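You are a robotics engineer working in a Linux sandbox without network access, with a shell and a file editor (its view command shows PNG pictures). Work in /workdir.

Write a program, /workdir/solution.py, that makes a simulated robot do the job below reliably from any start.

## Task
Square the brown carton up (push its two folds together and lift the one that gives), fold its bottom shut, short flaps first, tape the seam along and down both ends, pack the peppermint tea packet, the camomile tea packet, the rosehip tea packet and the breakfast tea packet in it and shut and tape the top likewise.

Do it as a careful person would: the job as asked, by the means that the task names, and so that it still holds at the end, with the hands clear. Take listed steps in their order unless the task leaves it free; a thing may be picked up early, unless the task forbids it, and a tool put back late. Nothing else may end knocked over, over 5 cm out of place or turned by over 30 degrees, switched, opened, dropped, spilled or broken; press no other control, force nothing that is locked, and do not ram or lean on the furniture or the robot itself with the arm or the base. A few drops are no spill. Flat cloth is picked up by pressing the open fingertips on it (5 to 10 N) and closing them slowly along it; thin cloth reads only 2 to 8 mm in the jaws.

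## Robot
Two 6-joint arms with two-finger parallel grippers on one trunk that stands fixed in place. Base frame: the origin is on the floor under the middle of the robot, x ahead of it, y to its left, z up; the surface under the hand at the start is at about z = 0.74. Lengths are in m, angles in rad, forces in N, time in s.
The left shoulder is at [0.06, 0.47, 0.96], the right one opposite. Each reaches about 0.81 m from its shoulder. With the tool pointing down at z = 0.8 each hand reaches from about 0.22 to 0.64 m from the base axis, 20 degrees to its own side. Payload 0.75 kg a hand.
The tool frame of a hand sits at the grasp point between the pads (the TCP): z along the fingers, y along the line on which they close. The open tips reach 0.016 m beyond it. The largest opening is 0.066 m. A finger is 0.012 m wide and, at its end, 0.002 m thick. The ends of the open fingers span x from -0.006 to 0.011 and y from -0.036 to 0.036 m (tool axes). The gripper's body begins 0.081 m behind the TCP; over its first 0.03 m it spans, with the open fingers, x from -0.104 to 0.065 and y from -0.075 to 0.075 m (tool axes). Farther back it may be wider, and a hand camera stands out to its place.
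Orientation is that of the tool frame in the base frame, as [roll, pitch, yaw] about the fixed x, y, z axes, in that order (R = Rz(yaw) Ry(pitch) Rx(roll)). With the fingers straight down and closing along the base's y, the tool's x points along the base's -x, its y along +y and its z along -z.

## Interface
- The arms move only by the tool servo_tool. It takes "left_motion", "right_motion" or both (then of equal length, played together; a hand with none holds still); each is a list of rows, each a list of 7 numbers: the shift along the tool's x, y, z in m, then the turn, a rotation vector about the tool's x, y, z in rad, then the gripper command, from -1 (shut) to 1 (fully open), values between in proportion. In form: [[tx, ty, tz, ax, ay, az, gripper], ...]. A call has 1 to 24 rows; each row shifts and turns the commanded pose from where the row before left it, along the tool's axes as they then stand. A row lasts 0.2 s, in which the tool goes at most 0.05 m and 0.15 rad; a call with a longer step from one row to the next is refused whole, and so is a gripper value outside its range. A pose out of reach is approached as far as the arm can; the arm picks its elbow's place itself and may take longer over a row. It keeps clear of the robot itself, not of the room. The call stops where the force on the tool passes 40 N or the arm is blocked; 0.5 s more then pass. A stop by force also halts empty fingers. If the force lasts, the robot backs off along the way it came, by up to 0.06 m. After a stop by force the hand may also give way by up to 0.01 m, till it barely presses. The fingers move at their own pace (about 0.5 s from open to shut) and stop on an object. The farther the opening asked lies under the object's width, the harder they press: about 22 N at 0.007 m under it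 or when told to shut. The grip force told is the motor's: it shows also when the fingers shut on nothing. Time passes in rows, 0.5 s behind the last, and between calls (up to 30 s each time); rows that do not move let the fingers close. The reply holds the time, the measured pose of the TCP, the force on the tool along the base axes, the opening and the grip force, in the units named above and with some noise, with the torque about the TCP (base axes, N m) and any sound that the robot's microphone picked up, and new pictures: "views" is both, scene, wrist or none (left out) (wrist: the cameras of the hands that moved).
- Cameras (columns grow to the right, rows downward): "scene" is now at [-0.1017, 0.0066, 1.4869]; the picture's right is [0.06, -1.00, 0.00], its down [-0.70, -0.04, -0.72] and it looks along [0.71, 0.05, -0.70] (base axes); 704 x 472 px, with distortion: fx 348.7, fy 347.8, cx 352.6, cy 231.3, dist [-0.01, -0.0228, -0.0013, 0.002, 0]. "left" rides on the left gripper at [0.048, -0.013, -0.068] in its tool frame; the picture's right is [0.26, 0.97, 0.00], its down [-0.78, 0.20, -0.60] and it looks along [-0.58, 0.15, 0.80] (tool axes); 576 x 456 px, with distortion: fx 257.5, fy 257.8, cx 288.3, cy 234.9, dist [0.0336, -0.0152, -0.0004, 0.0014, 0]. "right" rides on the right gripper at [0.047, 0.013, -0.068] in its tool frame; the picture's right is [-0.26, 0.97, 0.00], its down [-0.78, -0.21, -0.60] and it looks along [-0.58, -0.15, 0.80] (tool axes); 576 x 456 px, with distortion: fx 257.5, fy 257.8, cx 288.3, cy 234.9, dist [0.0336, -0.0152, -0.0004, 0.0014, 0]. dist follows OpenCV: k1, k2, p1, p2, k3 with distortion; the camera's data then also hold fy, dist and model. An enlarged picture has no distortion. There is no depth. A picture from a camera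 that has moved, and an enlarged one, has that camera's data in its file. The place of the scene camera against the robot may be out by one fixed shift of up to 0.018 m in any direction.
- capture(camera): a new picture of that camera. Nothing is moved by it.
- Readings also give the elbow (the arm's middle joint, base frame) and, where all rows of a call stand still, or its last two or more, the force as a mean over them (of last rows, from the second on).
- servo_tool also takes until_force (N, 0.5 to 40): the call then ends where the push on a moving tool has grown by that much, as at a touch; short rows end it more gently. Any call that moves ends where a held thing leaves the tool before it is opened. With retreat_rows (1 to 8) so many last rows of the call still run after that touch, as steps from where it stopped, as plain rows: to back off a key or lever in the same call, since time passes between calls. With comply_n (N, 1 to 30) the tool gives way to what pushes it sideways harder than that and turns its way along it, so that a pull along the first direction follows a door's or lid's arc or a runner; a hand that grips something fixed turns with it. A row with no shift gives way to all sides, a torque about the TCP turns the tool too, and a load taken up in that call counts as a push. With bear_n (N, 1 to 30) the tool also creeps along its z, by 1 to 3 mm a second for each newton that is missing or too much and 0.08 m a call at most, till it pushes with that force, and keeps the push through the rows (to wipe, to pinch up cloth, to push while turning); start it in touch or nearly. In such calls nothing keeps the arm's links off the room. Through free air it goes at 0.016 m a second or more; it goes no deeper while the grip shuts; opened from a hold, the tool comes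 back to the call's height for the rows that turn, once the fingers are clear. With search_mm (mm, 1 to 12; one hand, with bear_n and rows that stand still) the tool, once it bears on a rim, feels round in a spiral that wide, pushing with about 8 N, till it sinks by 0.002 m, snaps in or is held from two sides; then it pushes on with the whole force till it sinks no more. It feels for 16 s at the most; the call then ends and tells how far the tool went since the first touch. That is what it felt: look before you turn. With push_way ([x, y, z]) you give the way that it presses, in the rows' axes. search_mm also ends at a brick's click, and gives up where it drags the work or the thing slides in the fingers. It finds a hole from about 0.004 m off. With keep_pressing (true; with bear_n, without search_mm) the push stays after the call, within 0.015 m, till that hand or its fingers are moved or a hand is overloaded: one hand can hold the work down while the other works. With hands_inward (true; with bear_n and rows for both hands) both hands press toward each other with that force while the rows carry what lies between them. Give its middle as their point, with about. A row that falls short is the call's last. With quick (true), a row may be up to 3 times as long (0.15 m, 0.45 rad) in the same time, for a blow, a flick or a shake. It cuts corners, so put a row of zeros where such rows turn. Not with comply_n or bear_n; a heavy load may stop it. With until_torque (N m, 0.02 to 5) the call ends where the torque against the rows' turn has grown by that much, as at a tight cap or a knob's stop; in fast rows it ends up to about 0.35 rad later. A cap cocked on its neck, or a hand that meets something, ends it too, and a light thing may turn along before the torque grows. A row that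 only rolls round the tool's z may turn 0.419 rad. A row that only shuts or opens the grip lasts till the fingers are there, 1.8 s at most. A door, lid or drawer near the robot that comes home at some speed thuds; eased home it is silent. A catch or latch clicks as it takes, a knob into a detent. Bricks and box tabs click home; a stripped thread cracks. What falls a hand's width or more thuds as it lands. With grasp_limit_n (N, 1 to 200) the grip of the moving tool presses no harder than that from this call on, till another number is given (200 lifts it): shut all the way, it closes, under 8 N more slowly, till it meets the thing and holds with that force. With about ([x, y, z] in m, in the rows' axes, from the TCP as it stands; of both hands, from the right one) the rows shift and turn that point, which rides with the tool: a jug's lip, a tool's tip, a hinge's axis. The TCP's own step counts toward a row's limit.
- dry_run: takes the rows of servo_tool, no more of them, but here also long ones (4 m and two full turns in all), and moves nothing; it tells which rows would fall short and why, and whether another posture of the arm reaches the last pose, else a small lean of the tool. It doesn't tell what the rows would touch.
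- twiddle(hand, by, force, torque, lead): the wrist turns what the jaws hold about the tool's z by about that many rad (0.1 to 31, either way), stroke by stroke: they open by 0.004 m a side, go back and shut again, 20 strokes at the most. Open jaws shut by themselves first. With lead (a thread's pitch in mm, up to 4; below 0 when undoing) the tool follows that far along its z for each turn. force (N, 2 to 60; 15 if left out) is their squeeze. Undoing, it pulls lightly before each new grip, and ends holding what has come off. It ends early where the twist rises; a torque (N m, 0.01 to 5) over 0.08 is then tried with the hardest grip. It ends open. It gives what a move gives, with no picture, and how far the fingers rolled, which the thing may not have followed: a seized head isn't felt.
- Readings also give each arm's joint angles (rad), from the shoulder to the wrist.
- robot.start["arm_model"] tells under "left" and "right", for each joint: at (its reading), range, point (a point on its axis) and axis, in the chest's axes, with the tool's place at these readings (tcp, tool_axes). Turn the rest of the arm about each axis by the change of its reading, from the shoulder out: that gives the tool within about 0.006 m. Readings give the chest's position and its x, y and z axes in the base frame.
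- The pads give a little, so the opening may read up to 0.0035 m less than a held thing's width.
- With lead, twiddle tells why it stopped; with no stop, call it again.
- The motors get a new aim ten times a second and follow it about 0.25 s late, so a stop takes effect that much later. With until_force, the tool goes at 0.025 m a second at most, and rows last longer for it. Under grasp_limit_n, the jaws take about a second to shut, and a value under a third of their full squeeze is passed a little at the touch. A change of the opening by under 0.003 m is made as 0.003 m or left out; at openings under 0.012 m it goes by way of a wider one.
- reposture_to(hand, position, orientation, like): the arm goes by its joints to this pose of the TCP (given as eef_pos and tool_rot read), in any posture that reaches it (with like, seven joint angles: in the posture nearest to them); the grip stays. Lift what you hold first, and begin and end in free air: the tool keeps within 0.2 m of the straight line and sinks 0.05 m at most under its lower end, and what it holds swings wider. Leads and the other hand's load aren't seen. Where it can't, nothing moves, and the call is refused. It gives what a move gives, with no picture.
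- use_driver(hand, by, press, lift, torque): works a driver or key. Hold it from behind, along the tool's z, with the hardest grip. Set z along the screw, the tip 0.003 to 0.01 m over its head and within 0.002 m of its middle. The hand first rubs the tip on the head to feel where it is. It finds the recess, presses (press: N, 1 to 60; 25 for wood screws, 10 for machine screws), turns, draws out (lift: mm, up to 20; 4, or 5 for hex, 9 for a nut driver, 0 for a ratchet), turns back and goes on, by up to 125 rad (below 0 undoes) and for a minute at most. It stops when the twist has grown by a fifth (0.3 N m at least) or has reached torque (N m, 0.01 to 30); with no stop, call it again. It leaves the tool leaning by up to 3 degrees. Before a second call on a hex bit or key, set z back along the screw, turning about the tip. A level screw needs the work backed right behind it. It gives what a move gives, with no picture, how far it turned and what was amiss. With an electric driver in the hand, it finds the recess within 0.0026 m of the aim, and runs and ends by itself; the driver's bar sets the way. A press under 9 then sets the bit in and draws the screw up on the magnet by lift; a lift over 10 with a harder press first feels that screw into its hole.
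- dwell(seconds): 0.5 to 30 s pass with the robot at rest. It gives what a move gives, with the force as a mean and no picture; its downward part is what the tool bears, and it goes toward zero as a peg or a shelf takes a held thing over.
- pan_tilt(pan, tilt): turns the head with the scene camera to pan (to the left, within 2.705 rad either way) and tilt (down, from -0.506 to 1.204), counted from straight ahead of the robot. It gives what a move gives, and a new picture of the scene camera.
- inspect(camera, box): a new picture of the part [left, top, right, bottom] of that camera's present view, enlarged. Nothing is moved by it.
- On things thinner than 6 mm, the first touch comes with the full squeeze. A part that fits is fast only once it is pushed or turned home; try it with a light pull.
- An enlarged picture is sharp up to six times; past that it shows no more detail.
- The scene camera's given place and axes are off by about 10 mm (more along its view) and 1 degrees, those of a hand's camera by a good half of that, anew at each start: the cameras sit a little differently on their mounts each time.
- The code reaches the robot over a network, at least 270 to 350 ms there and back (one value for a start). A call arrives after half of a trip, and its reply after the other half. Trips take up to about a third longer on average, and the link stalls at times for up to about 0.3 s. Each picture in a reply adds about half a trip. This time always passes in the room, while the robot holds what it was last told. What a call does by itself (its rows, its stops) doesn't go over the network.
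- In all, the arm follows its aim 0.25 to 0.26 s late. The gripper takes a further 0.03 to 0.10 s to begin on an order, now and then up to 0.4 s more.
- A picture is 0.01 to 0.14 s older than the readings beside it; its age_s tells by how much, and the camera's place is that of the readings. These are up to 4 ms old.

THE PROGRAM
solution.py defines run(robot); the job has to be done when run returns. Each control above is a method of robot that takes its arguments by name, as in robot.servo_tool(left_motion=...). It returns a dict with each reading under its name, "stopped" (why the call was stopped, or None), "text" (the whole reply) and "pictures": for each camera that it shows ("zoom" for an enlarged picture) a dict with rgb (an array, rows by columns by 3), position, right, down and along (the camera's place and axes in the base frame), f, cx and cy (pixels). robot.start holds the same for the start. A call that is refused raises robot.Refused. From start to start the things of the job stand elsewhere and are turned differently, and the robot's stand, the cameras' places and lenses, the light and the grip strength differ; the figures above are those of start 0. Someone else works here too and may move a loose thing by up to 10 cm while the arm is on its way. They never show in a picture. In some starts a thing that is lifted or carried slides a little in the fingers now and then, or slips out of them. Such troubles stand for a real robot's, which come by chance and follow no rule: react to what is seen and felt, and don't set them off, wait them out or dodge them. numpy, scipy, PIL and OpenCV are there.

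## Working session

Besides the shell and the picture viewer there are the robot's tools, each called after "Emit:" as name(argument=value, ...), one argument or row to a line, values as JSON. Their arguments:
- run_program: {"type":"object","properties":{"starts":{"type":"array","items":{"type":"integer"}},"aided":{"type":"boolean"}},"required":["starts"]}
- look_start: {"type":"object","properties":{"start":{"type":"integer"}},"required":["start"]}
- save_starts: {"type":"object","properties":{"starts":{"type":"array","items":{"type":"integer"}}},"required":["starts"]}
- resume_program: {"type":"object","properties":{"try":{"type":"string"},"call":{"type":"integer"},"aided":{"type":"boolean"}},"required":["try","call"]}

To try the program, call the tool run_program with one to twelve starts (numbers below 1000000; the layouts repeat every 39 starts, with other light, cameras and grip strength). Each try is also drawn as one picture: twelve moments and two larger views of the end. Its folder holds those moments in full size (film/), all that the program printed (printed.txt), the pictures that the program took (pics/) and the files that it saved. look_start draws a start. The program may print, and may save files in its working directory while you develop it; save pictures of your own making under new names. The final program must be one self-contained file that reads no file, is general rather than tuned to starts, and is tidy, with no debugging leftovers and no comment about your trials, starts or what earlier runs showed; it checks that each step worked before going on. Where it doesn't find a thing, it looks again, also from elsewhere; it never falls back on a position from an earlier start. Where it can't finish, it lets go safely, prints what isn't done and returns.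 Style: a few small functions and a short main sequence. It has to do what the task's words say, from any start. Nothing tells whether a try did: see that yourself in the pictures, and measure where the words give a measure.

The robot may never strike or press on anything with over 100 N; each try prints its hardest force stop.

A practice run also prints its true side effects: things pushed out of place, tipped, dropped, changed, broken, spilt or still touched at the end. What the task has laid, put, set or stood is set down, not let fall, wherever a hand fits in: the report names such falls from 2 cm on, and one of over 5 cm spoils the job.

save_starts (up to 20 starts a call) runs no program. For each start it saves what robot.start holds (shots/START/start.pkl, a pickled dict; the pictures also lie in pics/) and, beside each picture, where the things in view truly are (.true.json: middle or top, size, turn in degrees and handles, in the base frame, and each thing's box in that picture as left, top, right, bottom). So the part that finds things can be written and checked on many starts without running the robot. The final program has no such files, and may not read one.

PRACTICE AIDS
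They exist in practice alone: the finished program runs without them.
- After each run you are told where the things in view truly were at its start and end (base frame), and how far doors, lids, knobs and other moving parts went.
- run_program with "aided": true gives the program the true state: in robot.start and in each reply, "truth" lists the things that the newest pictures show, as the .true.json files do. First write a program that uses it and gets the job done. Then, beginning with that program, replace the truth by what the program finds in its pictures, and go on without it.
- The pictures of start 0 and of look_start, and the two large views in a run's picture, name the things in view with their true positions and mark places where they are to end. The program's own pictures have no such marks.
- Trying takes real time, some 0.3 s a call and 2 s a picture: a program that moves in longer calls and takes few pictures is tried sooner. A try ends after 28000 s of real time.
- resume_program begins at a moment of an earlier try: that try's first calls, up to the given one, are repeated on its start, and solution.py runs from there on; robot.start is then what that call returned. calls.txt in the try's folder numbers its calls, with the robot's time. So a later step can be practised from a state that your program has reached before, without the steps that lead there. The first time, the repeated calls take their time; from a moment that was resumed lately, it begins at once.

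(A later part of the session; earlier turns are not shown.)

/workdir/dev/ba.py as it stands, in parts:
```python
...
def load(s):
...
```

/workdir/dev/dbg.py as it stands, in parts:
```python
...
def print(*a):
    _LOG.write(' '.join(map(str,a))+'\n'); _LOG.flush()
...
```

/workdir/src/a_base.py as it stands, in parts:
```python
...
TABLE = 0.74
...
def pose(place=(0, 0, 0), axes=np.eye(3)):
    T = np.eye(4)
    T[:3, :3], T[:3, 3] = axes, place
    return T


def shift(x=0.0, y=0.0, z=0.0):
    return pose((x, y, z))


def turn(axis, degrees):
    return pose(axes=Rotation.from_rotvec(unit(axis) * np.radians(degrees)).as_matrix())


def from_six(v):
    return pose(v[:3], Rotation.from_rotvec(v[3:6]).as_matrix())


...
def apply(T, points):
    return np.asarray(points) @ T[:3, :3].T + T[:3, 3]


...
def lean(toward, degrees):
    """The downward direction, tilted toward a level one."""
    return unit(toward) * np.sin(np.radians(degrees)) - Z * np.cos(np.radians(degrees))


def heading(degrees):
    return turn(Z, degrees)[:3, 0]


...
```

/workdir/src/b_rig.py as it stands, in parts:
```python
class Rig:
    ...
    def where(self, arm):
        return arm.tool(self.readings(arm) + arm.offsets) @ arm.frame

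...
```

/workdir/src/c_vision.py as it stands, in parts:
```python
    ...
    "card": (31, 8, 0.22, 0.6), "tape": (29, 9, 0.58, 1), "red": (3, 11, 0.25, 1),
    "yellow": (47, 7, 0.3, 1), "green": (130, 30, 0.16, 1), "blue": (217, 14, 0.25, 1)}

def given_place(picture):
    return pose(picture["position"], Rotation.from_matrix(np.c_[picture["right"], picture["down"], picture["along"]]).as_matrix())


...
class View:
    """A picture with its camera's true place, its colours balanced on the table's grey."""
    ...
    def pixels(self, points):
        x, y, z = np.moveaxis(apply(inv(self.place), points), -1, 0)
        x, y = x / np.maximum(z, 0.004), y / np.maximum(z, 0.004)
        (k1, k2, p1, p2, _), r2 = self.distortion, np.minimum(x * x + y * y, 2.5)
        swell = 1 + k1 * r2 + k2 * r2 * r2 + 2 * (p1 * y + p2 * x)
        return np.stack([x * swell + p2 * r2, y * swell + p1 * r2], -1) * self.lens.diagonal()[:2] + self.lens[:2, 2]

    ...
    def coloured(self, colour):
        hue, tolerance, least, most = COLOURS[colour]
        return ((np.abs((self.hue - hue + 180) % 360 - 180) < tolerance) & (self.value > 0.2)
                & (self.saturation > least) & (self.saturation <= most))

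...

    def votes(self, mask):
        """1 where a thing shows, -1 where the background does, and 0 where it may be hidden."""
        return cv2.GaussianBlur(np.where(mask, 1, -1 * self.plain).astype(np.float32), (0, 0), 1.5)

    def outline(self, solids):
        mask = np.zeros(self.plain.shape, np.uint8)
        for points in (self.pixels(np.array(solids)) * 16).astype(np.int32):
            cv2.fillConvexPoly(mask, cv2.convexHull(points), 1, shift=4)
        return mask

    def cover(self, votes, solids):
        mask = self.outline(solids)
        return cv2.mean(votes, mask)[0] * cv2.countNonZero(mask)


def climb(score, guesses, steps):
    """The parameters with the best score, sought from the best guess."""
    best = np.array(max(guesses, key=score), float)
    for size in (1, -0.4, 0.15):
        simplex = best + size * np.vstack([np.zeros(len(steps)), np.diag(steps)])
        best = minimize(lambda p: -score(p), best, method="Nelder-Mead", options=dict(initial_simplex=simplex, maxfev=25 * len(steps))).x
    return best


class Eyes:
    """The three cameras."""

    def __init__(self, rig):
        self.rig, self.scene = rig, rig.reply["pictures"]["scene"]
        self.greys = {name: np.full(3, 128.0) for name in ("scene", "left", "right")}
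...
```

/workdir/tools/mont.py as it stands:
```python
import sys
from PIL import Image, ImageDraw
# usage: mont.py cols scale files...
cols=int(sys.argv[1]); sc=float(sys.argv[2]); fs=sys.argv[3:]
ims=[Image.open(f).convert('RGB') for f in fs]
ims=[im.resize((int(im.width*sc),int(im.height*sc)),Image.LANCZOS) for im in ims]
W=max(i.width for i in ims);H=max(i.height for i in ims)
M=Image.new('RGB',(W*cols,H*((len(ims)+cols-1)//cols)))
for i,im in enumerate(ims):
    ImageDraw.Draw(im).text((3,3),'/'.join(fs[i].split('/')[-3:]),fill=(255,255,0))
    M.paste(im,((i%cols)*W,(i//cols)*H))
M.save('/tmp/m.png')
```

```bash
cd /workdir && python3 - <<'E'
import json,numpy as np
for s in range(39):
    T={t['name']:t for t in json.load(open(f'shots/{s}/pics/000_scene.true.json'))['things']}
    def f(n):
        t=T.get(n)
        return '---' if not t else f"({t['centre'][0]:.2f},{t['centre'][1]:+.2f},{t.get('yaw',0):.0f})"
    print(s,'C',f('brown carton'),'G',f('red tape gun'),'P',*[f(n) for n in T if 'packet' in n])
print([ (k,v) for k,v in T.items()])
E
python3 tools/mont.py 3 0.7 shots/{0,5,12,22,23,34}/pics/000_scene.png
```

```text
0 C (0.47,-0.09,-96) G --- P (0.30,+0.06,175) (0.34,+0.26,-179) (0.47,+0.14,41) (0.47,+0.24,-158)
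1 C (0.35,-0.19,-96) G --- P (0.28,+0.05,-38) (0.23,+0.17,11) (0.47,-0.03,-78) (0.50,+0.14,26)
2 C (0.42,-0.20,-80) G (0.53,-0.57,20) P (0.25,-0.03,102) (0.28,+0.09,19) (0.53,+0.08,-9) (0.40,+0.08,-21)
3 C --- G --- P (0.43,+0.12,3) (0.30,+0.19,-92) (0.35,+0.32,-22) (0.51,+0.24,-30)
4 C (0.34,-0.19,-60) G --- P (0.28,+0.03,-46) (0.43,+0.10,-12) (0.43,-0.01,177) (0.60,+0.14,-122)
5 C (0.38,-0.08,-3) G (0.41,-0.40,9) P (0.29,+0.18,-120) (0.42,+0.40,-38) (0.41,+0.16,14) (0.58,+0.20,91)
6 C (0.45,-0.03,-117) G --- P (0.40,+0.26,53) (0.28,+0.26,-81) (0.53,+0.16,-175) (0.58,+0.26,-42)
7 C (0.36,-0.07,-90) G --- P (0.28,+0.15,-97) (0.38,+0.19,-53) (0.54,+0.07,137) (0.51,+0.22,157)
8 C (0.43,-0.20,-74) G --- P (0.32,-0.04,169) (0.43,+0.11,86) (0.54,+0.01,-93) (0.34,+0.09,68)
9 C (0.33,-0.18,-82) G --- P (0.37,+0.07,65) (0.34,+0.19,-72) (0.53,-0.04,-100) (0.52,+0.09,-16)
10 C (0.45,-0.13,-85) G --- P (0.43,+0.05,41) (0.43,+0.31,-60) (0.61,+0.30,176) (0.55,+0.14,-94)
11 C (0.41,+0.01,-108) G --- P (0.38,+0.34,164) (0.38,+0.23,153) (0.25,+0.30,78) (0.54,+0.20,42)
12 C (0.47,-0.07,-101) G --- P (0.46,+0.20,175) (0.38,+0.31,-64) (0.56,+0.29,74) (0.57,+0.11,35)
13 C (0.40,-0.19,-118) G (0.49,-0.60,7) P (0.24,-0.04,-79) (0.30,+0.12,-74) (0.43,+0.06,-105) (0.57,+0.09,-20)
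14 C (0.41,-0.10,-74) G --- P (0.33,+0.08,38) (0.35,+0.29,-89) (0.52,+0.19,173) (0.45,+0.29,-120)
15 C (0.34,-0.20,-91) G (0.39,-0.55,1) P (0.29,+0.25,-119) (0.25,+0.10,-64) (0.38,+0.04,96) (0.40,+0.17,123)
16 C (0.34,-0.05,-74) G --- P (0.34,+0.19,104) (0.27,+0.33,9) (0.51,+0.07,-30) (0.47,+0.30,97)
17 C (0.43,-0.20,-82) G --- P (0.26,-0.03,-108) (0.32,+0.10,34) (0.36,+0.22,-65) (0.46,+0.06,-98)
18 C (0.44,-0.20,-93) G --- P (0.39,+0.05,37) (0.32,+0.22,-65) (0.56,-0.04,39) (0.45,+0.15,-159)
19 C (0.38,-0.03,-75) G --- P (0.28,+0.21,27) (0.33,+0.30,176) (0.45,+0.17,129) (0.46,+0.28,7)
20 C (0.45,-0.07,-97) G (0.41,-0.43,-16) P (0.30,+0.14,135) (0.33,+0.27,-98) (0.41,+0.11,-150) (0.38,+0.38,49)
21 C (0.42,-0.07,-90) G --- P (0.51,+0.14,112) (0.39,+0.20,142) (0.61,+0.12,-65) (0.52,+0.28,-174)
22 C --- G --- P (0.25,+0.08,2) (0.25,+0.26,141) (0.44,+0.13,136) (0.42,+0.27,152)
23 C (0.38,-0.16,-88) G (0.55,-0.52,22) P (0.60,-0.04,-92) (0.34,+0.18,-56) (0.45,+0.04,117) (0.57,+0.09,170)
24 C (0.38,-0.10,-81) G --- P (0.32,+0.07,10) (0.25,+0.19,-108) (0.34,+0.25,168) (0.48,+0.10,175)
25 C --- G --- P (0.38,+0.20,-103) (0.27,+0.07,63) (0.55,+0.02,-132) (0.55,+0.19,-12)
26 C --- G --- P (0.48,+0.07,3) (0.41,+0.24,84) (0.69,+0.24,-32) (0.58,+0.19,-86)
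27 C (0.48,-0.17,-94) G (0.44,-0.53,12) P (0.41,+0.01,-56) (0.39,+0.12,-110) (0.52,+0.02,-147) (0.53,+0.17,150)
28 C (0.44,-0.09,-89) G --- P (0.35,+0.18,-4) (0.47,+0.31,-43) (0.49,+0.16,72) (0.66,+0.24,-165)
29 C (0.48,-0.10,-87) G --- P (0.27,-0.01,-49) (0.33,+0.31,-130) (0.34,+0.10,0) (0.46,+0.26,11)
30 C (0.37,-0.07,-94) G --- P (0.49,+0.26,-26) (0.34,+0.29,-147) (0.38,+0.11,86) (0.61,+0.23,142)
31 C (0.37,-0.04,-93) G --- P (0.33,+0.16,53) (0.32,+0.34,39) (0.44,+0.25,-147) (0.57,+0.32,132)
32 C (0.40,-0.26,-57) G (0.54,-0.56,25) P (0.42,+0.27,-159) (0.37,+0.04,27) (0.50,-0.00,45) (0.61,-0.09,30)
33 C (0.35,-0.22,-73) G (0.41,-0.55,9) P (0.43,+0.18,-76) (0.31,+0.08,-24) (0.35,-0.03,129) (0.50,-0.04,-147)
34 C --- G --- P (0.26,+0.17,-82) (0.42,+0.21,53) (0.33,+0.20,87) (0.54,+0.32,-158)
35 C (0.48,-0.16,-99) G --- P (0.31,+0.03,175) (0.27,+0.15,-37) (0.46,+0.03,-168) (0.39,+0.14,-54)
36 C (0.43,-0.29,-95) G (0.36,-0.66,13) P (0.43,+0.04,174) (0.28,-0.00,-48) (0.45,-0.07,-122) (0.33,+0.17,125)
37 C (0.35,-0.25,-100) G --- P (0.32,-0.05,-173) (0.33,+0.24,126) (0.51,-0.07,-60) (0.49,+0.05,42)
38 C (0.36,-0.18,-84) G --- P (0.44,+0.13,43) (0.43,+0.27,142) (0.44,+0.01,48) (0.55,+0.08,114)
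[('brown carton', {'name': 'brown carton', 'centre': [0.363, -0.177, 0.742], 'size': [0.22, 0.096, 0.004], 'yaw': -84.0, 'tilt': 0, 'foot_top_z': [0.74, 0.743]}), ('peppermint tea packet', {'name': 'peppermint tea packet', 'centre': [0.436, 0.127, 0.759], 'size': [0.084, 0.048, 0.038], 'yaw': 43.0, 'tilt': 0, 'foot_top_z': [0.74, 0.778], 'box': [328, 228, 362, 265]}), ('brown carton inside', {'name': 'brown carton inside', 'top': [0.321, -0.182, 0.818], 'size': [0.208, 0.138], 'yaw': -84.0}), ('camomile tea packet', {'name': 'camomile tea packet', 'centre': [0.431, 0.274, 0.759], 'size': [0.084, 0.048, 0.038], 'yaw': 142.0, 'tilt': 0, 'foot_top_z': [0.74, 0.778], 'box': [269, 223, 308, 260]}), ('rosehip tea packet', {'name': 'rosehip tea packet', 'centre': [0.442, 0.01, 0.759], 'size': [0.084, 0.048, 0.038], 'yaw': 48.0, 'tilt': 0, 'foot_top_z': [0.74, 0.778], 'box': [373, 231, 410, 269]}), ('breakfast tea packet', {'name': 'breakfast tea packet', 'centre': [0.552, 0.078, 0.759], 'size': [0.084, 0.048, 0.038], 'yaw': 114.0, 'tilt': 0, 'foot_top_z': [0.74, 0.778], 'box': [353, 202, 387, 229]}), ('brown carton left wall', {'name': 'brown carton left wall', 'centre': [0.359, -0.143, 0.748], 'moves': 'turns', 'axis': [-1.0, -0.1, 0.0], 'pivot': [0.367, -0.217, 0.749], 'now': 2.0, 'shut_open': [90.0, 0.0], 'box': [418, 271, 487, 306]}), ('brown carton left top flap', {'name': 'brown carton left top flap', 'centre': [0.442, -0.134, 0.748], 'handles': [[0.471, -0.132, 0.748]], 'moves': 'turns', 'axis': [-0.1, 0.99, -0.03], 'pivot': [0.404, -0.138, 0.748], 'now': 0.0, 'shut_open': [90.0, 0.0], 'box': [417, 246, 479, 272]}), ('brown carton front top flap', {'name': 'brown carton front top flap', 'centre': [0.449, -0.169, 0.742], 'handles': [[0.478, -0.166, 0.742]], 'moves': 'turns',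 'axis': [0.1, -1.0, 0.0], 'pivot': [0.411, -0.173, 0.742], 'now': 0.0, 'shut_open': [90.0, 0.0], 'box': [417, 246, 481, 272]}), ('brown carton left bottom flap', {'name': 'brown carton left bottom flap', 'centre': [0.277, -0.151, 0.748], 'handles': [[0.25, -0.177, 0.749]], 'moves': 'turns', 'axis': [0.1, -0.99, 0.03], 'pivot': [0.315, -0.147, 0.748], 'now': 0.0, 'shut_open': [90.0, 0.0], 'box': [423, 303, 493, 337]}), ('brown carton front bottom flap', {'name': 'brown carton front bottom flap', 'centre': [0.277, -0.186, 0.742], 'handles': [[0.244, -0.153, 0.742]], 'moves': 'turns', 'axis': [-0.1, 1.0, 0.0], 'pivot': [0.315, -0.182, 0.742], 'now': 0.0, 'shut_open': [90.0, 0.0], 'box': [423, 308, 525, 342]}), ('brown carton back wall', {'name': 'brown carton back wall', 'centre': [0.378, -0.327, 0.751], 'moves': 'turns', 'axis': [-1.0, -0.1, 0.0], 'pivot': [0.388, -0.436, 0.749], 'now': 178.0, 'shut_open': [90.0, 0.0], 'box': [480, 270, 586, 311]}), ('brown carton back top flap', {'name': 'brown carton back top flap', 'centre': [0.463, -0.318, 0.751], 'handles': [[0.493, -0.315, 0.751]], 'moves': 'turns', 'axis': [-0.1, 1.0, 0.0], 'pivot': [0.425, -0.322, 0.751], 'now': 0.0, 'shut_open': [90.0, 0.0], 'box': [476, 246, 570, 274]}), ('brown carton back bottom flap', {'name': 'brown carton back bottom flap', 'centre': [0.292, -0.335, 0.751], 'handles': [[0.266, -0.374, 0.751]], 'moves': 'turns', 'axis': [0.1, -1.0, 0.0], 'pivot': [0.33, -0.331, 0.751], 'now': 0.0, 'shut_open': [90.0, 0.0], 'box': [489, 306, 597, 344]}), ('leaflet', {'name': 'leaflet', 'centre': [0.733, -0.133, 0.873], 'size': [0.42, 0.193, 0.265], 'yaw': -96.0, 'tilt': 0, 'foot_top_z': [0.74, 1.005], 'box': [373, 85, 551, 219]})]
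```

View /tmp/m.png

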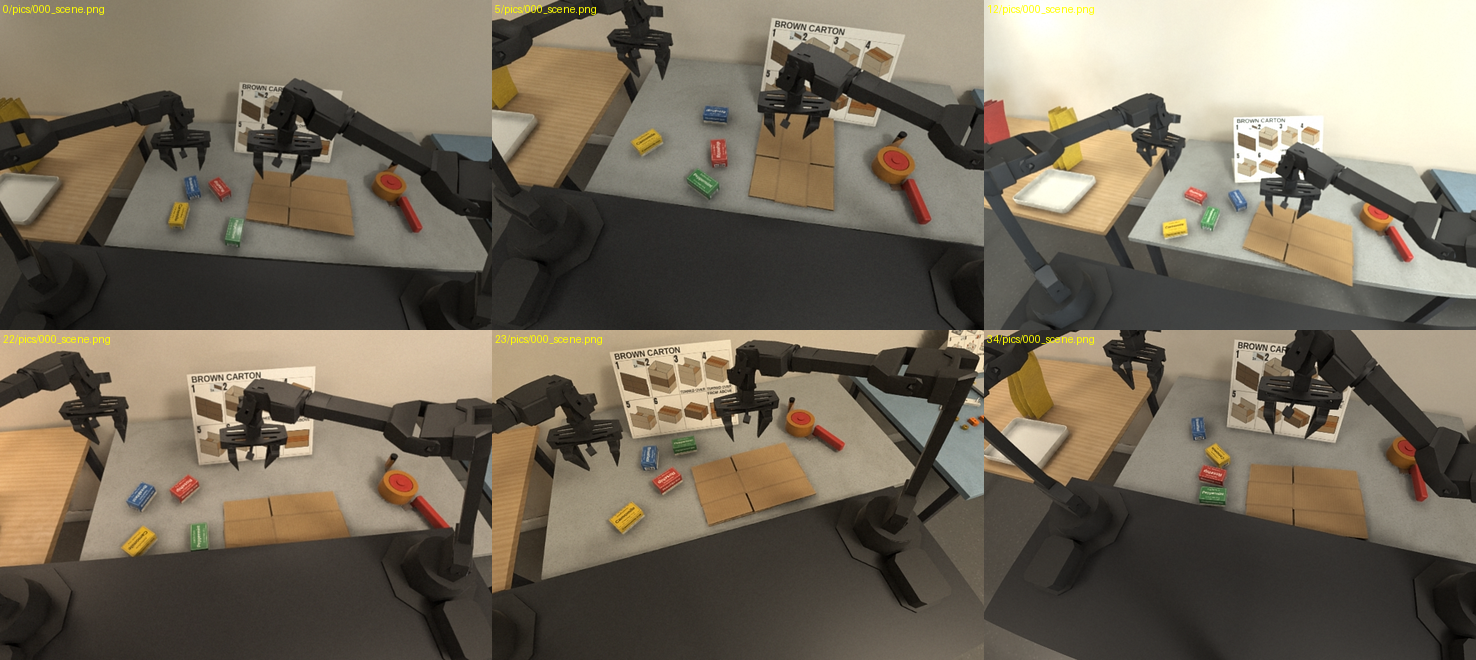

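```bash
cd /workdir && for d in 018 030 032 033 046 047; do echo $d $(ls runs/${d}_start28/pics | grep -v json | tr '\n' ' '); done; ls runs/047_start28/pics | head; python3 tools/mont.py 4 0.55 $(ls runs/018_start28/pics/*zoom.png | sed -n '1p;$p') $(ls runs/030_start28/pics/*zoom.png | sed -n '2p') $(ls runs/033_start28/pics/*zoom.png | sed -n '1p;$p') $(ls runs/046_start28/pics/*zoom.png | tail -1) $(ls runs/047_start28/pics/*zoom.png | sed -n '1p;$p'); cat tools/cam.py dev/cal_off.py
```

```text
018 047_scene.png 054_zoom.png 057_zoom.png 059_zoom.png 062_zoom.png 065_right.png 067_zoom.png
030 064_zoom.png 070_right.png 070_scene.png 075_zoom.png 076_scene.png 080_zoom.png 081_scene.png 087_zoom.png 093_zoom.png 100_zoom.png 101_scene.png
032 083_scene.png 092_scene.png 098_zoom.png 101_zoom.png 105_zoom.png
033 101_zoom.png 106_zoom.png 109_zoom.png 121_zoom.png 122_scene.png 123_zoom.png
046 138_right.png 163_zoom.png
047 164_zoom.png 170_right.png 175_right.png 175_scene.png 181_zoom.png 184_zoom.png 186_zoom.png 190_zoom.png
164_zoom.json
164_zoom.png
170_right.json
170_right.png
175_right.json
175_right.png
175_scene.json
175_scene.png
181_zoom.json
181_zoom.png
import json,numpy as np,cv2
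from PIL import Image
def load(f):
    c=json.load(open(f.replace('.png','.json')))
    c={k:(np.array(v) if isinstance(v,list) else v) for k,v in c.items()}
    c['rgb']=np.array(Image.open(f).convert('RGB')); return c
def proj(c,P):
    d=np.array(P)-c['position']; x=(d@c['right'])/(d@c['along']); y=(d@c['down'])/(d@c['along'])
    if 'dist' in c:
        k1,k2,p1,p2,k3=c['dist']; r2=x*x+y*y; k=1+k1*r2+k2*r2*r2
        x,y=x*k+2*p1*x*y+p2*(r2+2*x*x),y*k+p1*(r2+2*y*y)+2*p2*x*y
    return np.stack([c['cx']+c['f']*x,c['cy']+c.get('fy',c['f'])*y],-1)
def rect(c,o,yaw,z,xr,yr,res):
    a=np.radians(yaw); ex=np.array([np.cos(a),np.sin(a),0]); ey=np.array([-np.sin(a),np.cos(a),0])
    xs=np.arange(xr[0],xr[1],res); ys=np.arange(yr[1],yr[0],-res)
    P=np.array([o[0],o[1],z])+xs[None,:,None]*ex+ys[:,None,None]*ey
    uv=proj(c,P).astype(np.float32); im=cv2.remap(c['rgb'],uv[...,0],uv[...,1],cv2.INTER_CUBIC)
    for x in np.arange(np.ceil(xr[0]*50)/50,xr[1],0.02):
        i=int((x-xr[0])/res); im[::3,min(i,im.shape[1]-1)]=(0,255,255); cv2.putText(im,f'{x*1000:.0f}',(i+1,10),0,0.35,(255,255,0))
    for y in np.arange(np.ceil(yr[0]*50)/50,yr[1],0.02):
        i=int((yr[1]-y)/res); im[min(i,im.shape[0]-1),::3]=(0,255,255); cv2.putText(im,f'{y*1000:.0f}',(1,i-1),0,0.35,(255,255,0))
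    return im
import sys,glob,time,pickle; sys.path.insert(0,'tools')
from cam import load
for f in ('a_base','b_rig','c_vision'): exec(open(f'src/{f}.py').read())
np.set_printoptions(precision=2,suppress=True,linewidth=220)
class Off(Rig):
    def __init__(s,d):
        s.left,s.right=s.arms=Arm('left',1),Arm('right',-1); s.reply=pickle.load(open(f'shots/{int(d.split("start")[1])}/start.pkl','rb'))
        s.F={k:sorted(glob.glob(f'{d}/pics/*_{k}.png'))[k!='zoom':] for k in('scene','zoom','left','right')}
        for a in s.arms: s.adopt(a)
    def call(s,c,**k): n='zoom' if c=='inspect' else 'scene'; return dict(pictures={n:load(s.F[n].pop(0))})
    def sweep(s,P,views=None,**k):
        if not views: return
        pics={a.name:load(s.F[a.name].pop(0)) for a in s.arms}
        for a in s.arms: s.reply[a.name+'_joint angles']=np.insert(a.nearest(given_place(pics[a.name])@inv(a.mount)@TIPS,P[a]),2,0)
        return dict(pictures=pics)
_adjust=adjust; LAST={}
def adjust(eyes,s,e):
    t=time.time(); e,m=_adjust(eyes,s,e); LAST.update(s=s,e=e,eyes=eyes); print('adjust',round(time.time()-t,1),len(s),(np.array(m)*1000).round(1)); print('   ',(e[:3]*1000).round(1),np.degrees(e[3:6]).round(2),np.degrees(e[6:12]).round(2),np.degrees(e[24:30]).round(2)); return e,m
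def cal(d):
    g=Off(d); eyes=Eyes(g)
    try: calibrate(g,eyes)
    except Trouble as e: print(e)
    return g,eyes
if __name__=='__main__':
  import matplotlib; matplotlib.use('Agg')
```

View /tmp/m.png

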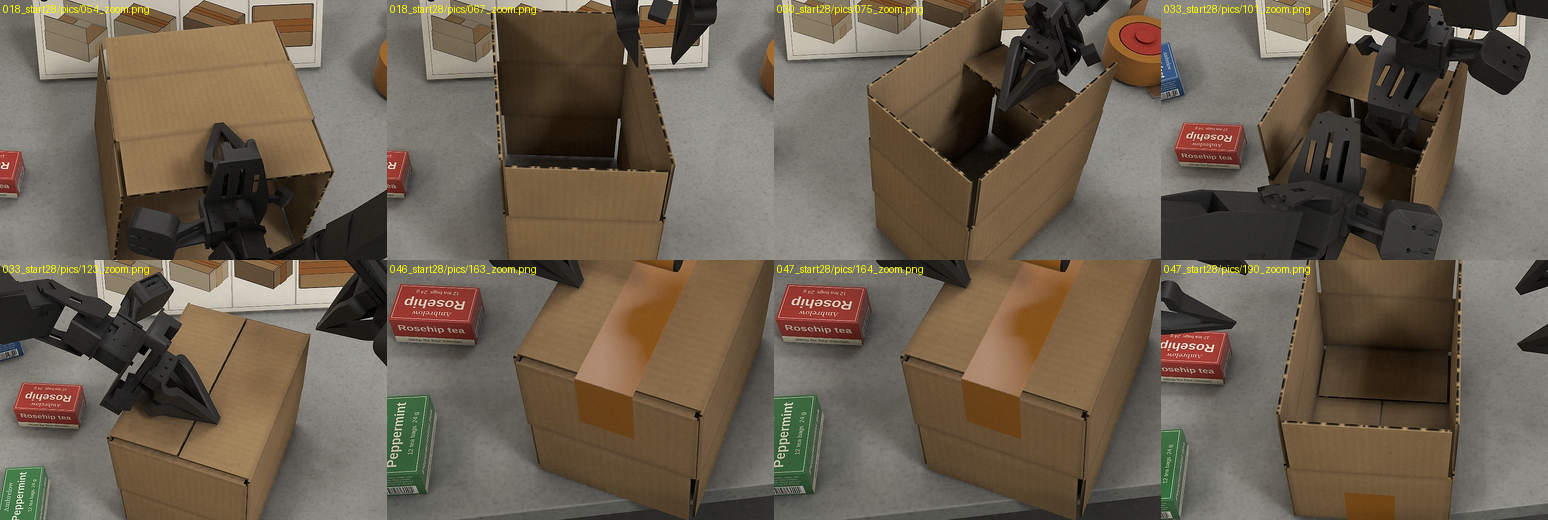

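```bash
cd /workdir && python3 - <<'E'
s=open('src/c_vision.py').read()
s=s.replace('''    "yellow": (47, 7, 0.3, 1),''','''    "yellow": (51, 11, 0.3, 1),''')
s=s.replace('''    def votes(self, mask):
        """1 where a thing shows, -1 where the background does, and 0 where it may be hidden."""
        return cv2.GaussianBlur(np.where(mask, 1, -1 * self.plain).astype(np.float32), (0, 0), 1.5)

    def outline(self, solids):
        mask = np.zeros(self.plain.shape, np.uint8)
        for points in (self.pixels(np.array(solids)) * 16).astype(np.int32):
            cv2.fillConvexPoly(mask, cv2.convexHull(points), 1, shift=4)
        return mask

    def cover(self, votes, solids):
        mask = self.outline(solids)
        return cv2.mean(votes, mask)[0] * cv2.countNonZero(mask)


def climb(score, guesses, steps):
    """The parameters with the best score, sought from the best guess."""
    best = np.array(max(guesses, key=score), float)
    for size in (1, -0.4, 0.15):
        simplex = best + size * np.vstack([np.zeros(len(steps)), np.diag(steps)])
        best = minimize(lambda p: -score(p), best, method="Nelder-Mead", options=dict(initial_simplex=simplex, maxfev=25 * len(steps))).x
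    return best
''','''    def outline(self, solids):
        mask = np.zeros(self.plain.shape, np.uint8)
        for points in solids:
            cv2.fillConvexPoly(mask, cv2.convexHull((self.pixels(points) * 16).astype(np.int32)), 1, shift=4)
        return mask

    def fit(self, mask, shape, guesses, steps):
        """The parameters under which a shape covers most of the mask and least of the bare background."""
        votes = cv2.GaussianBlur(np.where(mask, 1, -1 * self.plain).astype(np.float32), (0, 0), 1.5)

        def cost(parameters):
            outline = self.outline(shape(*parameters))
            return -cv2.mean(votes, outline)[0] * cv2.countNonZero(outline)

        def improved(guess, size):
            simplex = guess + size * np.vstack([np.zeros(len(steps)), np.diag(steps)])
            return minimize(cost, guess, method="Nelder-Mead", options=dict(initial_simplex=simplex, maxfev=25 * len(steps))).x

        best = min((improved(guess, 1) for guess in sorted(guesses, key=cost)[:3]), key=cost)
        best = improved(improved(best, -0.4), 0.15)
        inside = self.outline(shape(*best)) > 0
        self.found = mask & inside & ~self.plain
        self.doubt = np.sum(votes[inside] < 0) / (1 + np.sum(mask[inside])), np.sum(mask[~inside]) / (1 + np.sum(mask[inside])), np.mean(mask[inside])
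        return best
''')
open('src/c_vision.py','w').write(s)
E
cat > src/d_things.py <<'E'
# ---------------------------------------------------------------- the things and their shapes

LENGTH, WIDTH, FLAP = 0.1115, 0.076, 0.076    # half the carton's length and width; the depth of a flap
ON_FLAPS, UPRIGHT = 0.908, 0.836              # height of the upper hinges, standing on open flaps or on the bottom
PACKET = np.array([0.042, 0.024, 0.019])      # half sizes
ROLL, ROLLER, HANDLE = shift(0.0375, 0.0075), shift(0.1415, -0.0505), shift(-0.0885, -0.0165)


def standing(x, y, yaw, z=TABLE):
    return shift(x, y, z) @ turn(Z, yaw)


def block(T, half):
    return apply(T, np.array(list(product((-1, 1), repeat=3))) * half)


def carton_shape(B, depth, shear=0, flaps=(0, 0, 0, 0)):
    """The walls and the upper flaps. B lies level with the upper hinges, its x along the seam."""
    across = WIDTH * heading(90 - shear)
    rim = np.array([a * LENGTH * X + b * across for a, b in ((1, -1), (1, 1), (-1, 1), (-1, -1))]) * [1.01, 1.015, 1]
    solids = [np.r_[rim, rim - depth * Z]]
    for k, angle in enumerate(flaps):
        ends = rim[[k, k - 3]] + 0.004 * (k % 2) * Z
        solids.append(np.r_[ends, ends - FLAP * lean(heading(90 * k), angle)])
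    return [apply(B, points) for points in solids]


def lying(flat, angle):
    """The frame B, bottom flaps foremost, of a carton that lies on its front wall and is opened by an angle."""
    return flat @ shift(0, -0.044, 0.002) @ turn(X, 90) @ pose(WIDTH * heading(angle))


def gun_shape(G):
    roll = [0.055 * heading(angle) + z * Z for angle in range(0, 360, 15) for z in (-0.026, 0.026)]
    return [apply(G @ ROLL, roll), block(G @ HANDLE, (0.065, 0.011, 0.017))]
E
cat > dev/vt.py <<'E'
import sys,glob,time,pickle,json; sys.path.insert(0,'tools')
from cam import load
for f in ('a_base','b_rig','c_vision','d_things'): exec(open(f'src/{f}.py').read())
np.set_printoptions(precision=3,suppress=True,linewidth=220)
CAL={s:pickle.load(open(f'dev/cal{s}.pkl','rb')) for s in (28,12)}
def view(f,s=28):
    c=CAL[s]; e,g=(c['e'],c['greys']) if isinstance(c,dict) else c; p=load(f); return View(p,given_place(p)@from_six(e[:6]),g['scene'])
OUT=[]
def draw(v,solids,mask=None):
    im=np.clip(v.rgb*128,0,255).astype(np.uint8).copy()
    if mask is not None: im[~mask&~v.plain]//=2; im[mask,0]=np.minimum(255,im[mask,0].astype(int)+50)
    for P in solids: cv2.polylines(im,[cv2.convexHull((v.pixels(P)*16).astype(np.int32))],True,(0,255,255),1,cv2.LINE_AA,4)
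    f=f'/tmp/v{len(OUT)}.png'; cv2.imwrite(f,im[...,::-1]); OUT.append(f)
def mont(c,s):
    import os; os.system(f'python3 tools/mont.py {c} {s} '+' '.join(OUT))
E
cat > /tmp/t1.py <<'E'
exec(open('dev/vt.py').read())
R='runs/%03d_start28/pics/%03d_zoom.png'
for f,z,g in ((R%(18,67),ON_FLAPS,(.4,-.08,0)),(R%(30,75),ON_FLAPS,(.375,-.14,-48)),(R%(47,190),UPRIGHT,(.39,-.04,-10))):
    v=view(f); t=time.time(); m=v.coloured('card')|v.coloured('tape')
    shape=lambda x,y,yaw,shear,*fl: carton_shape(standing(x,y,yaw,z),z-TABLE,shear,fl)
    for d in (0,.02):
        p=v.fit(m,shape,[(g[0]+d,g[1]-d,g[2]+a,0,0,0,0,0) for a in (-20,0,20)],(.01,.01,6,6,10,10,10,10)); print(p,np.array(v.doubt),round(time.time()-t,1))
    draw(v,shape(*p),m)
v=view(R%(18,54)); m=v.coloured('card')
shape=lambda x,y,yaw,a: carton_shape(lying(standing(x,y,yaw),a),.168,90-a)
p=v.fit(m,shape,[(.45,-.1,-90,a) for a in (2,40,83)],(.01,.01,6,8)); print(p,np.array(v.doubt)); draw(v,shape(*p),m)
mont(2,1)
E
python3 /tmp/t1.py; grep -h "left wall" runs/018_start28/log.txt | tail -1; grep -h "left wall" runs/047_start28/log.txt | tail -1
```

```text
[  0.403  -0.075  -0.523   0.615 -11.995   8.257   4.065  -0.678] [0.024 0.111 0.908] 0.6
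[ 0.405 -0.076 -0.865  2.363 -8.967  0.175  9.087 -0.354] [0.022 0.11  0.909] 1.4
[  0.378  -0.145 -50.367   3.626   0.34   -4.496  10.     -1.897] [0.077 0.152 0.786] 0.6
[  0.379  -0.145 -50.559   3.03   -0.186  -3.508  28.419  13.138] [0.077 0.152 0.785] 1.2
[  0.389  -0.042 -10.132   3.261  -1.101   0.47    5.766  -0.574] [0.007 0.002 0.977] 0.6
[  0.394  -0.046 -10.849  -3.554   9.363  -1.702  18.237  28.072] [0.01  0.007 0.974] 1.2
[  0.476  -0.092 -87.399  83.197] [0.034 0.121 0.776]
    {'': [418, 0, 864], 'back bottom flap': [396, -152, 950], 'right bottom flap': [296, -75, 946], 'left bottom flap': [519, -77, 946], 'back wall': [396, -152, 864], 'front bottom flap': [418, 0, 950], 'right wall': [296, -75, 864], 'left wall': [519, -77, 864], 'back top flap': [396, -152, 778], 'right top flap': [296, -75, 782], 'left top flap': [519, -77, 782]}
    {'': [404, 32, 790], 'back top flap': [377, -118, 876], 'front top flap': [403, 32, 876], 'back wall': [377, -118, 790], 'left top flap': [281, -23, 872], 'right top flap': [501, -63, 872], 'back bottom flap': [384, -81, 742], 'front bottom flap': [397, -5, 742], 'left wall': [281, -24, 790], 'right wall': [500, -63, 790], 'right bottom flap': [463, -55, 746]}
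```

View /tmp/m.png

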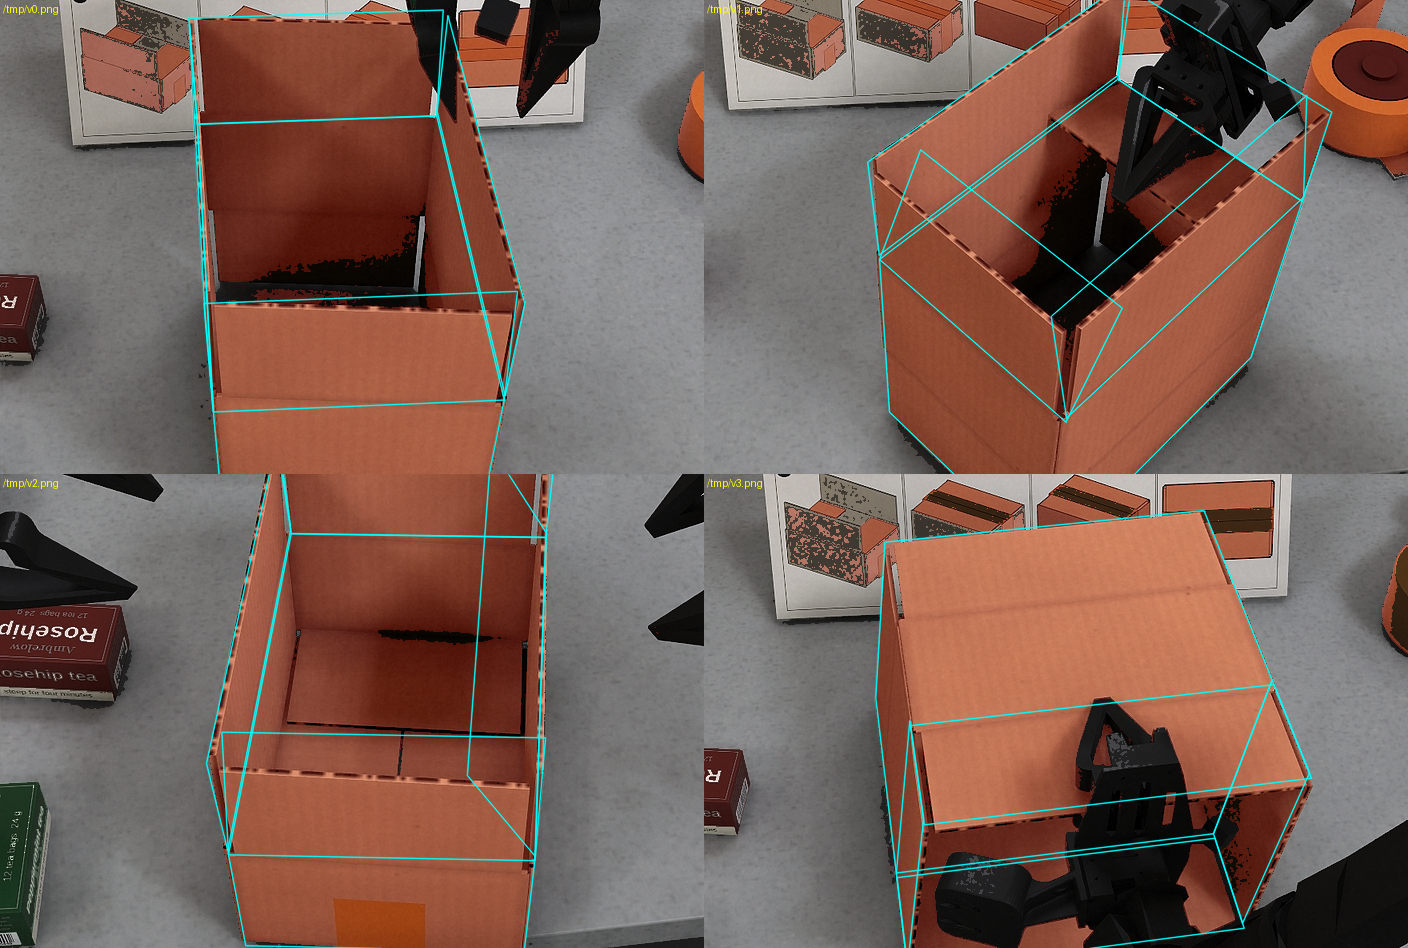

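```bash
cd /workdir && ls runs/039_start28/pics/*right.png; python3 tools/mont.py 4 0.6 $(ls runs/039_start28/pics/*right.png | head -5) runs/046_start28/pics/138_right.png runs/047_start28/pics/170_right.png runs/047_start28/pics/175_scene.png; cat runs/046_start28/log.txt | cut -c1-230 | head -50
```

```text
runs/039_start28/pics/128_right.png
runs/039_start28/pics/131_right.png
runs/039_start28/pics/132_right.png
runs/039_start28/pics/136_right.png
runs/039_start28/pics/141_right.png
runs/039_start28/pics/147_right.png
   gun: c [-0.2  3.2 -1.8] h [ 3.  -9.8 -0.5] [0.307, 0.125, 0.058] {} []
[99] (-0.1253, -0.066, -3, 5, 4.5, 0) [105.  14. -65.] [-4.4 -0.5 -2. ] box [0.416, 0.011, 0.864] 152.0 90 bb:90 bt:2 bw:90 fb:89 lb:90 lw:90 rb:90 rt:-0 rw:90 | r [485. -86. 848.] e=[-4.5  2.2 -3.9] r=[ 0.4  1.7 -1.5] F=[14.8, 2.
   gun: c [ 0.3  4.1 -1.3] h [ 3.7 -9.7 -0.3] [0.307, 0.125, 0.058] {} []
[100] (-0.1253, -0.047, -3, 5, 4.5, -1) [103.  16. -46.] [-4.4 -1.1 -2.5] box [0.416, 0.011, 0.864] 152.0 90 bb:90 bt:2 bw:90 fb:89 lb:90 lw:90 rb:90 rt:-0 rw:90 | r [484. -82. 868.] e=[-5.6  5.3 -3.6] r=[ 0.9  2.  -1.7] F=[2.1, -
   [101] >> ['heard: rip']
   gun: c [ 0.3  4.2 -0.7] h [  3.9 -10.4   0.4] [0.307, 0.125, 0.058] {} []
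[101] (-0.1253, -0.028, -3, 5, 4.5, -1) [103.  17. -25.] [-4.4 -1.1 -3.1] box [0.416, 0.011, 0.864] 152.0 90 bb:90 bt:2 bw:90 fb:89 lb:90 lw:90 rb:90 rt:-0 rw:90 | r [485. -81. 889.] e=[-5.   6.4 -1.6] r=[ 1.1  1.9 -1.7] F=[-2.0, 
   [102] >> ['heard: rip']
   gun: c [ 0.9  3.  -1.7] h [  4.2 -10.7  -0.3] [0.307, 0.125, 0.058] {} []
[102] (-0.1253, -0.009, -3, 5, 4.5, -1) [103.  17.   1.] [-4.1  0.8 -4.4] box [0.416, 0.011, 0.864] 152.0 90 bb:90 bt:2 bw:90 fb:89 lb:90 lw:90 rb:90 rt:-0 rw:90 | r [485. -81. 915.] e=[-4.5  6.4  5.4] r=[ 1.3  1.5 -1.7] F=[-5.8, 
   gun: c [ 3.  -3.2  0.6] h [ 3.9 -5.4  0.8] [0.307, 0.125, 0.058] {} []
[103] (-0.13, 0.024, 0, 1, 0, 0) [126.  13.  17.] [-0.7 -3.8  4.3] box [0.416, 0.011, 0.864] 152.0 90 bb:90 bt:2 bw:90 fb:89 lb:90 lw:90 rb:90 rt:-0 rw:90 | r [503. -95. 931.] e=[-1.6  0.8 -7.8] r=[-0.3  0.5  0. ] F=[1.9, 0.7, -6.
   [104] >> ['heard: rip']
   gun: c [ 2.7 -2.9 -0.1] h [ 2.8 -4.7 -0.5] [0.307, 0.125, 0.058] {} []
[104] (-0.102, 0.012, 5, 0, 0, 6) [103.  15.  16.] [-1.  -2.8 -3.3] box [0.416, 0.011, 0.864] 152.0 90 bb:90 bt:2 bw:90 fb:90 lb:90 lw:90 rb:90 rt:-0 rw:90 | r [484. -83. 929.] e=[2.  1.8 2.9] r=[ 0.1 -1.   0.5] F=[5.2, 3.9, 6.1] 
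   [105] >> ['heard: rip, rip']
   gun: c [ 4.1 -3.7 -0.2] h [ 4.2 -4.5 -2.1] [0.307, 0.125, 0.058] {} []
[105] (-0.03, 0.012, 10, 0, 1.5, 7) [26. 16. 17.] [-1.5 -1.  -7.8] box [0.416, 0.011, 0.864] 152.0 90 bb:90 bt:2 bw:90 fb:90 lb:90 lw:90 rb:90 rt:-0 rw:90 | r [415. -49. 931.] e=[-2.4  4.2  4.4] r=[ 0.7 -0.2 -0.2] F=[5.1, 3.3, 7.3
[108] pin box [0.416, 0.011, 0.864] 152.0 90 bb:90 bt:2 bw:90 fb:90 lb:90 lw:90 rb:90 rt:-0 rw:90 | l [396.  14. 915.] e=[1.7 2.2 0.8] r=[-0.2 -0.2  0.1] F=[1.5, 1.0, 16.6] w=0.0
=== MARK 108 t=237.4 
   [109] >> ['heard: rip, rip, rip, rip']
   gun: c [ 3.1 -4.5  1.1] h [ 4.2 -7.8 -3.8] [0.307, 0.125, 0.058] {} []
[109] (0.103, 0.012, 25, 0, 1.5, 7) [-106.   16.   17.] [-0.8 -0.8 -9.8] box [0.416, 0.011, 0.864] 152.0 90 bb:90 bt:2 bw:90 fb:90 lb:90 lw:90 rb:90 rt:-0 rw:90 | r [297.  11. 930.] e=[-1.7  4.4  4. ] r=[ 1.2 -0.1 -0.3] F=[0.6, -5
   gun: c [ 3.4 -4.7  0.6] h [ 3.8 -6.5 -2.9] [0.307, 0.125, 0.058] {} []
[110] (0.103, 0.02, 30) [-102.   13.   20.] [ 0.2  0.2 -2.2] box [0.416, 0.011, 0.864] 152.0 90 bb:90 bt:2 bw:90 fb:90 lb:90 lw:90 rb:90 rt:-0 rw:90 | r [300.   6. 934.] e=[ 1.1 -0.6 -0.5] r=[-0.3 -0.5  0.2] F=[-0.2, -8.5, -7.0] w
   gun: c [ 2.5 -6.2  1. ] h [ 3.  -7.5 -3.1] [0.307, 0.125, 0.058] {} []
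[112] (0.135, -0.012, 58, -2) [-129.   13.   -3.] [ 0.   0.2 -1. ] box [0.416, 0.011, 0.864] 152.0 90 bb:90 bt:2 bw:90 fb:90 lb:90 lw:90 rb:90 rt:-0 rw:90 | r [275.  18. 911.] e=[ 1.9 -1.4  4.5] r=[-0.5 -0.5  0.2] F=[-0.4, 1.3, -1
   [113] >> ['heard: rip']
   gun: c [  4.9 -11.4   2.7] h [ 3.2 -1.6 -2.8] [0.307, 0.125, 0.058] {} []
[113] (0.1253, -0.012, 55, -6, -4.5, 1.5) [-111.   13.   -2.] [ 4.6  0.7 -2.5] box [0.416, 0.011, 0.864] 152.0 90 bb:90 bt:2 bw:90 fb:90 lb:90 lw:90 rb:90 rt:-0 rw:90 | r [292.  10. 912.] e=[ 1.3 -1.8 -4.5] r=[-1.9 -0.7  0.4] F=[-
   gun: c [  5.9 -12.2   4.3] h [ 4.6 -0.7 -2.9] [0.307, 0.125, 0.058] {} []
[114] (0.1253, -0.028, 55, -6, -4.5, 2.5) [-111.   12.  -11.] [ 4.7  2.1 -4. ] box [0.416, 0.01, 0.864] 152.0 90 bb:90 bt:2 bw:90 fb:90 lb:90 lw:90 rb:90 rt:-0 rw:90 | r [291.   9. 902.] e=[ 1.  -2.3  2. ] r=[-1.1 -0.6  0. ] F=[-4
   [115] >> ['heard: rip']
   gun: c [  6.  -10.8   4. ] h [ 4.6  0.1 -2.6] [0.307, 0.125, 0.058] {} []
[115] (0.1253, -0.047, 55, -6, -4.5, 2.5) [-111.   10.  -32.] [ 4.4  2.5 -3. ] box [0.416, 0.01, 0.864] 152.0 90 bb:90 bt:2 bw:90 fb:90 lb:90 lw:90 rb:90 rt:-0 rw:90 | r [291.   8. 882.] e=[ 0.3 -3.9  0.1] r=[-1.3 -0.1 -0.2] F=[-4
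   gun: c [  5.7 -11.1   3.7] h [ 4.8 -0.4 -2.4] [0.307, 0.125, 0.058] {} []
[116] (0.1253, -0.066, 55, -6, -4.5, 2.5) [-111.   12.  -52.] [ 4.4  1.3 -2.9] box [0.416, 0.01, 0.864] 152.0 90 bb:90 bt:2 bw:90 fb:90 lb:90 lw:90 rb:90 rt:-0 rw:90 | r [291.   9. 861.] e=[ 0.7 -2.4 -1. ] r=[-0.8 -0.2 -0.2] F=[-3
   gun: c [  6.4 -10.8   3.9] h [ 5.6 -0.4 -2.3] [0.307, 0.125, 0.058] {} []
[117] (0.1253, -0.06, 33, -4, -2, 0) [-115.   16.  -51.] [ 4.4  1.3 -8.6] box [0.417, 0.01, 0.864] 152.0 90 bb:90 bt:2 bw:90 fb:90 lb:90 lw:90 rb:90 rt:-0 rw:90 | r [290.  15. 863.] e=[0.4 2.6 4. ] r=[-1.3 -2.   2.2] F=[-3.7, 10.2
   [118] >> ['heard: snap']
   gun: c [ 7.6 -7.5 -1.3] h [ 6.  -2.4 -1. ] [0.307, 0.125, 0.058] {} []
[119] end box [0.417, 0.01, 0.864] 152.0 90 bb:90 bw:90 fb:90 ft:-0 lb:90 lw:90 rb:90 rt:-0 rw:90 | r [387. -52. 974.] e=[ 1.5 -0.8 -0. ] r=[ 0.1 -0.5 -0.2] F=[-6.2, -5.8, -8.4] w=22.6
=== MARK 119 t=266.8 
```

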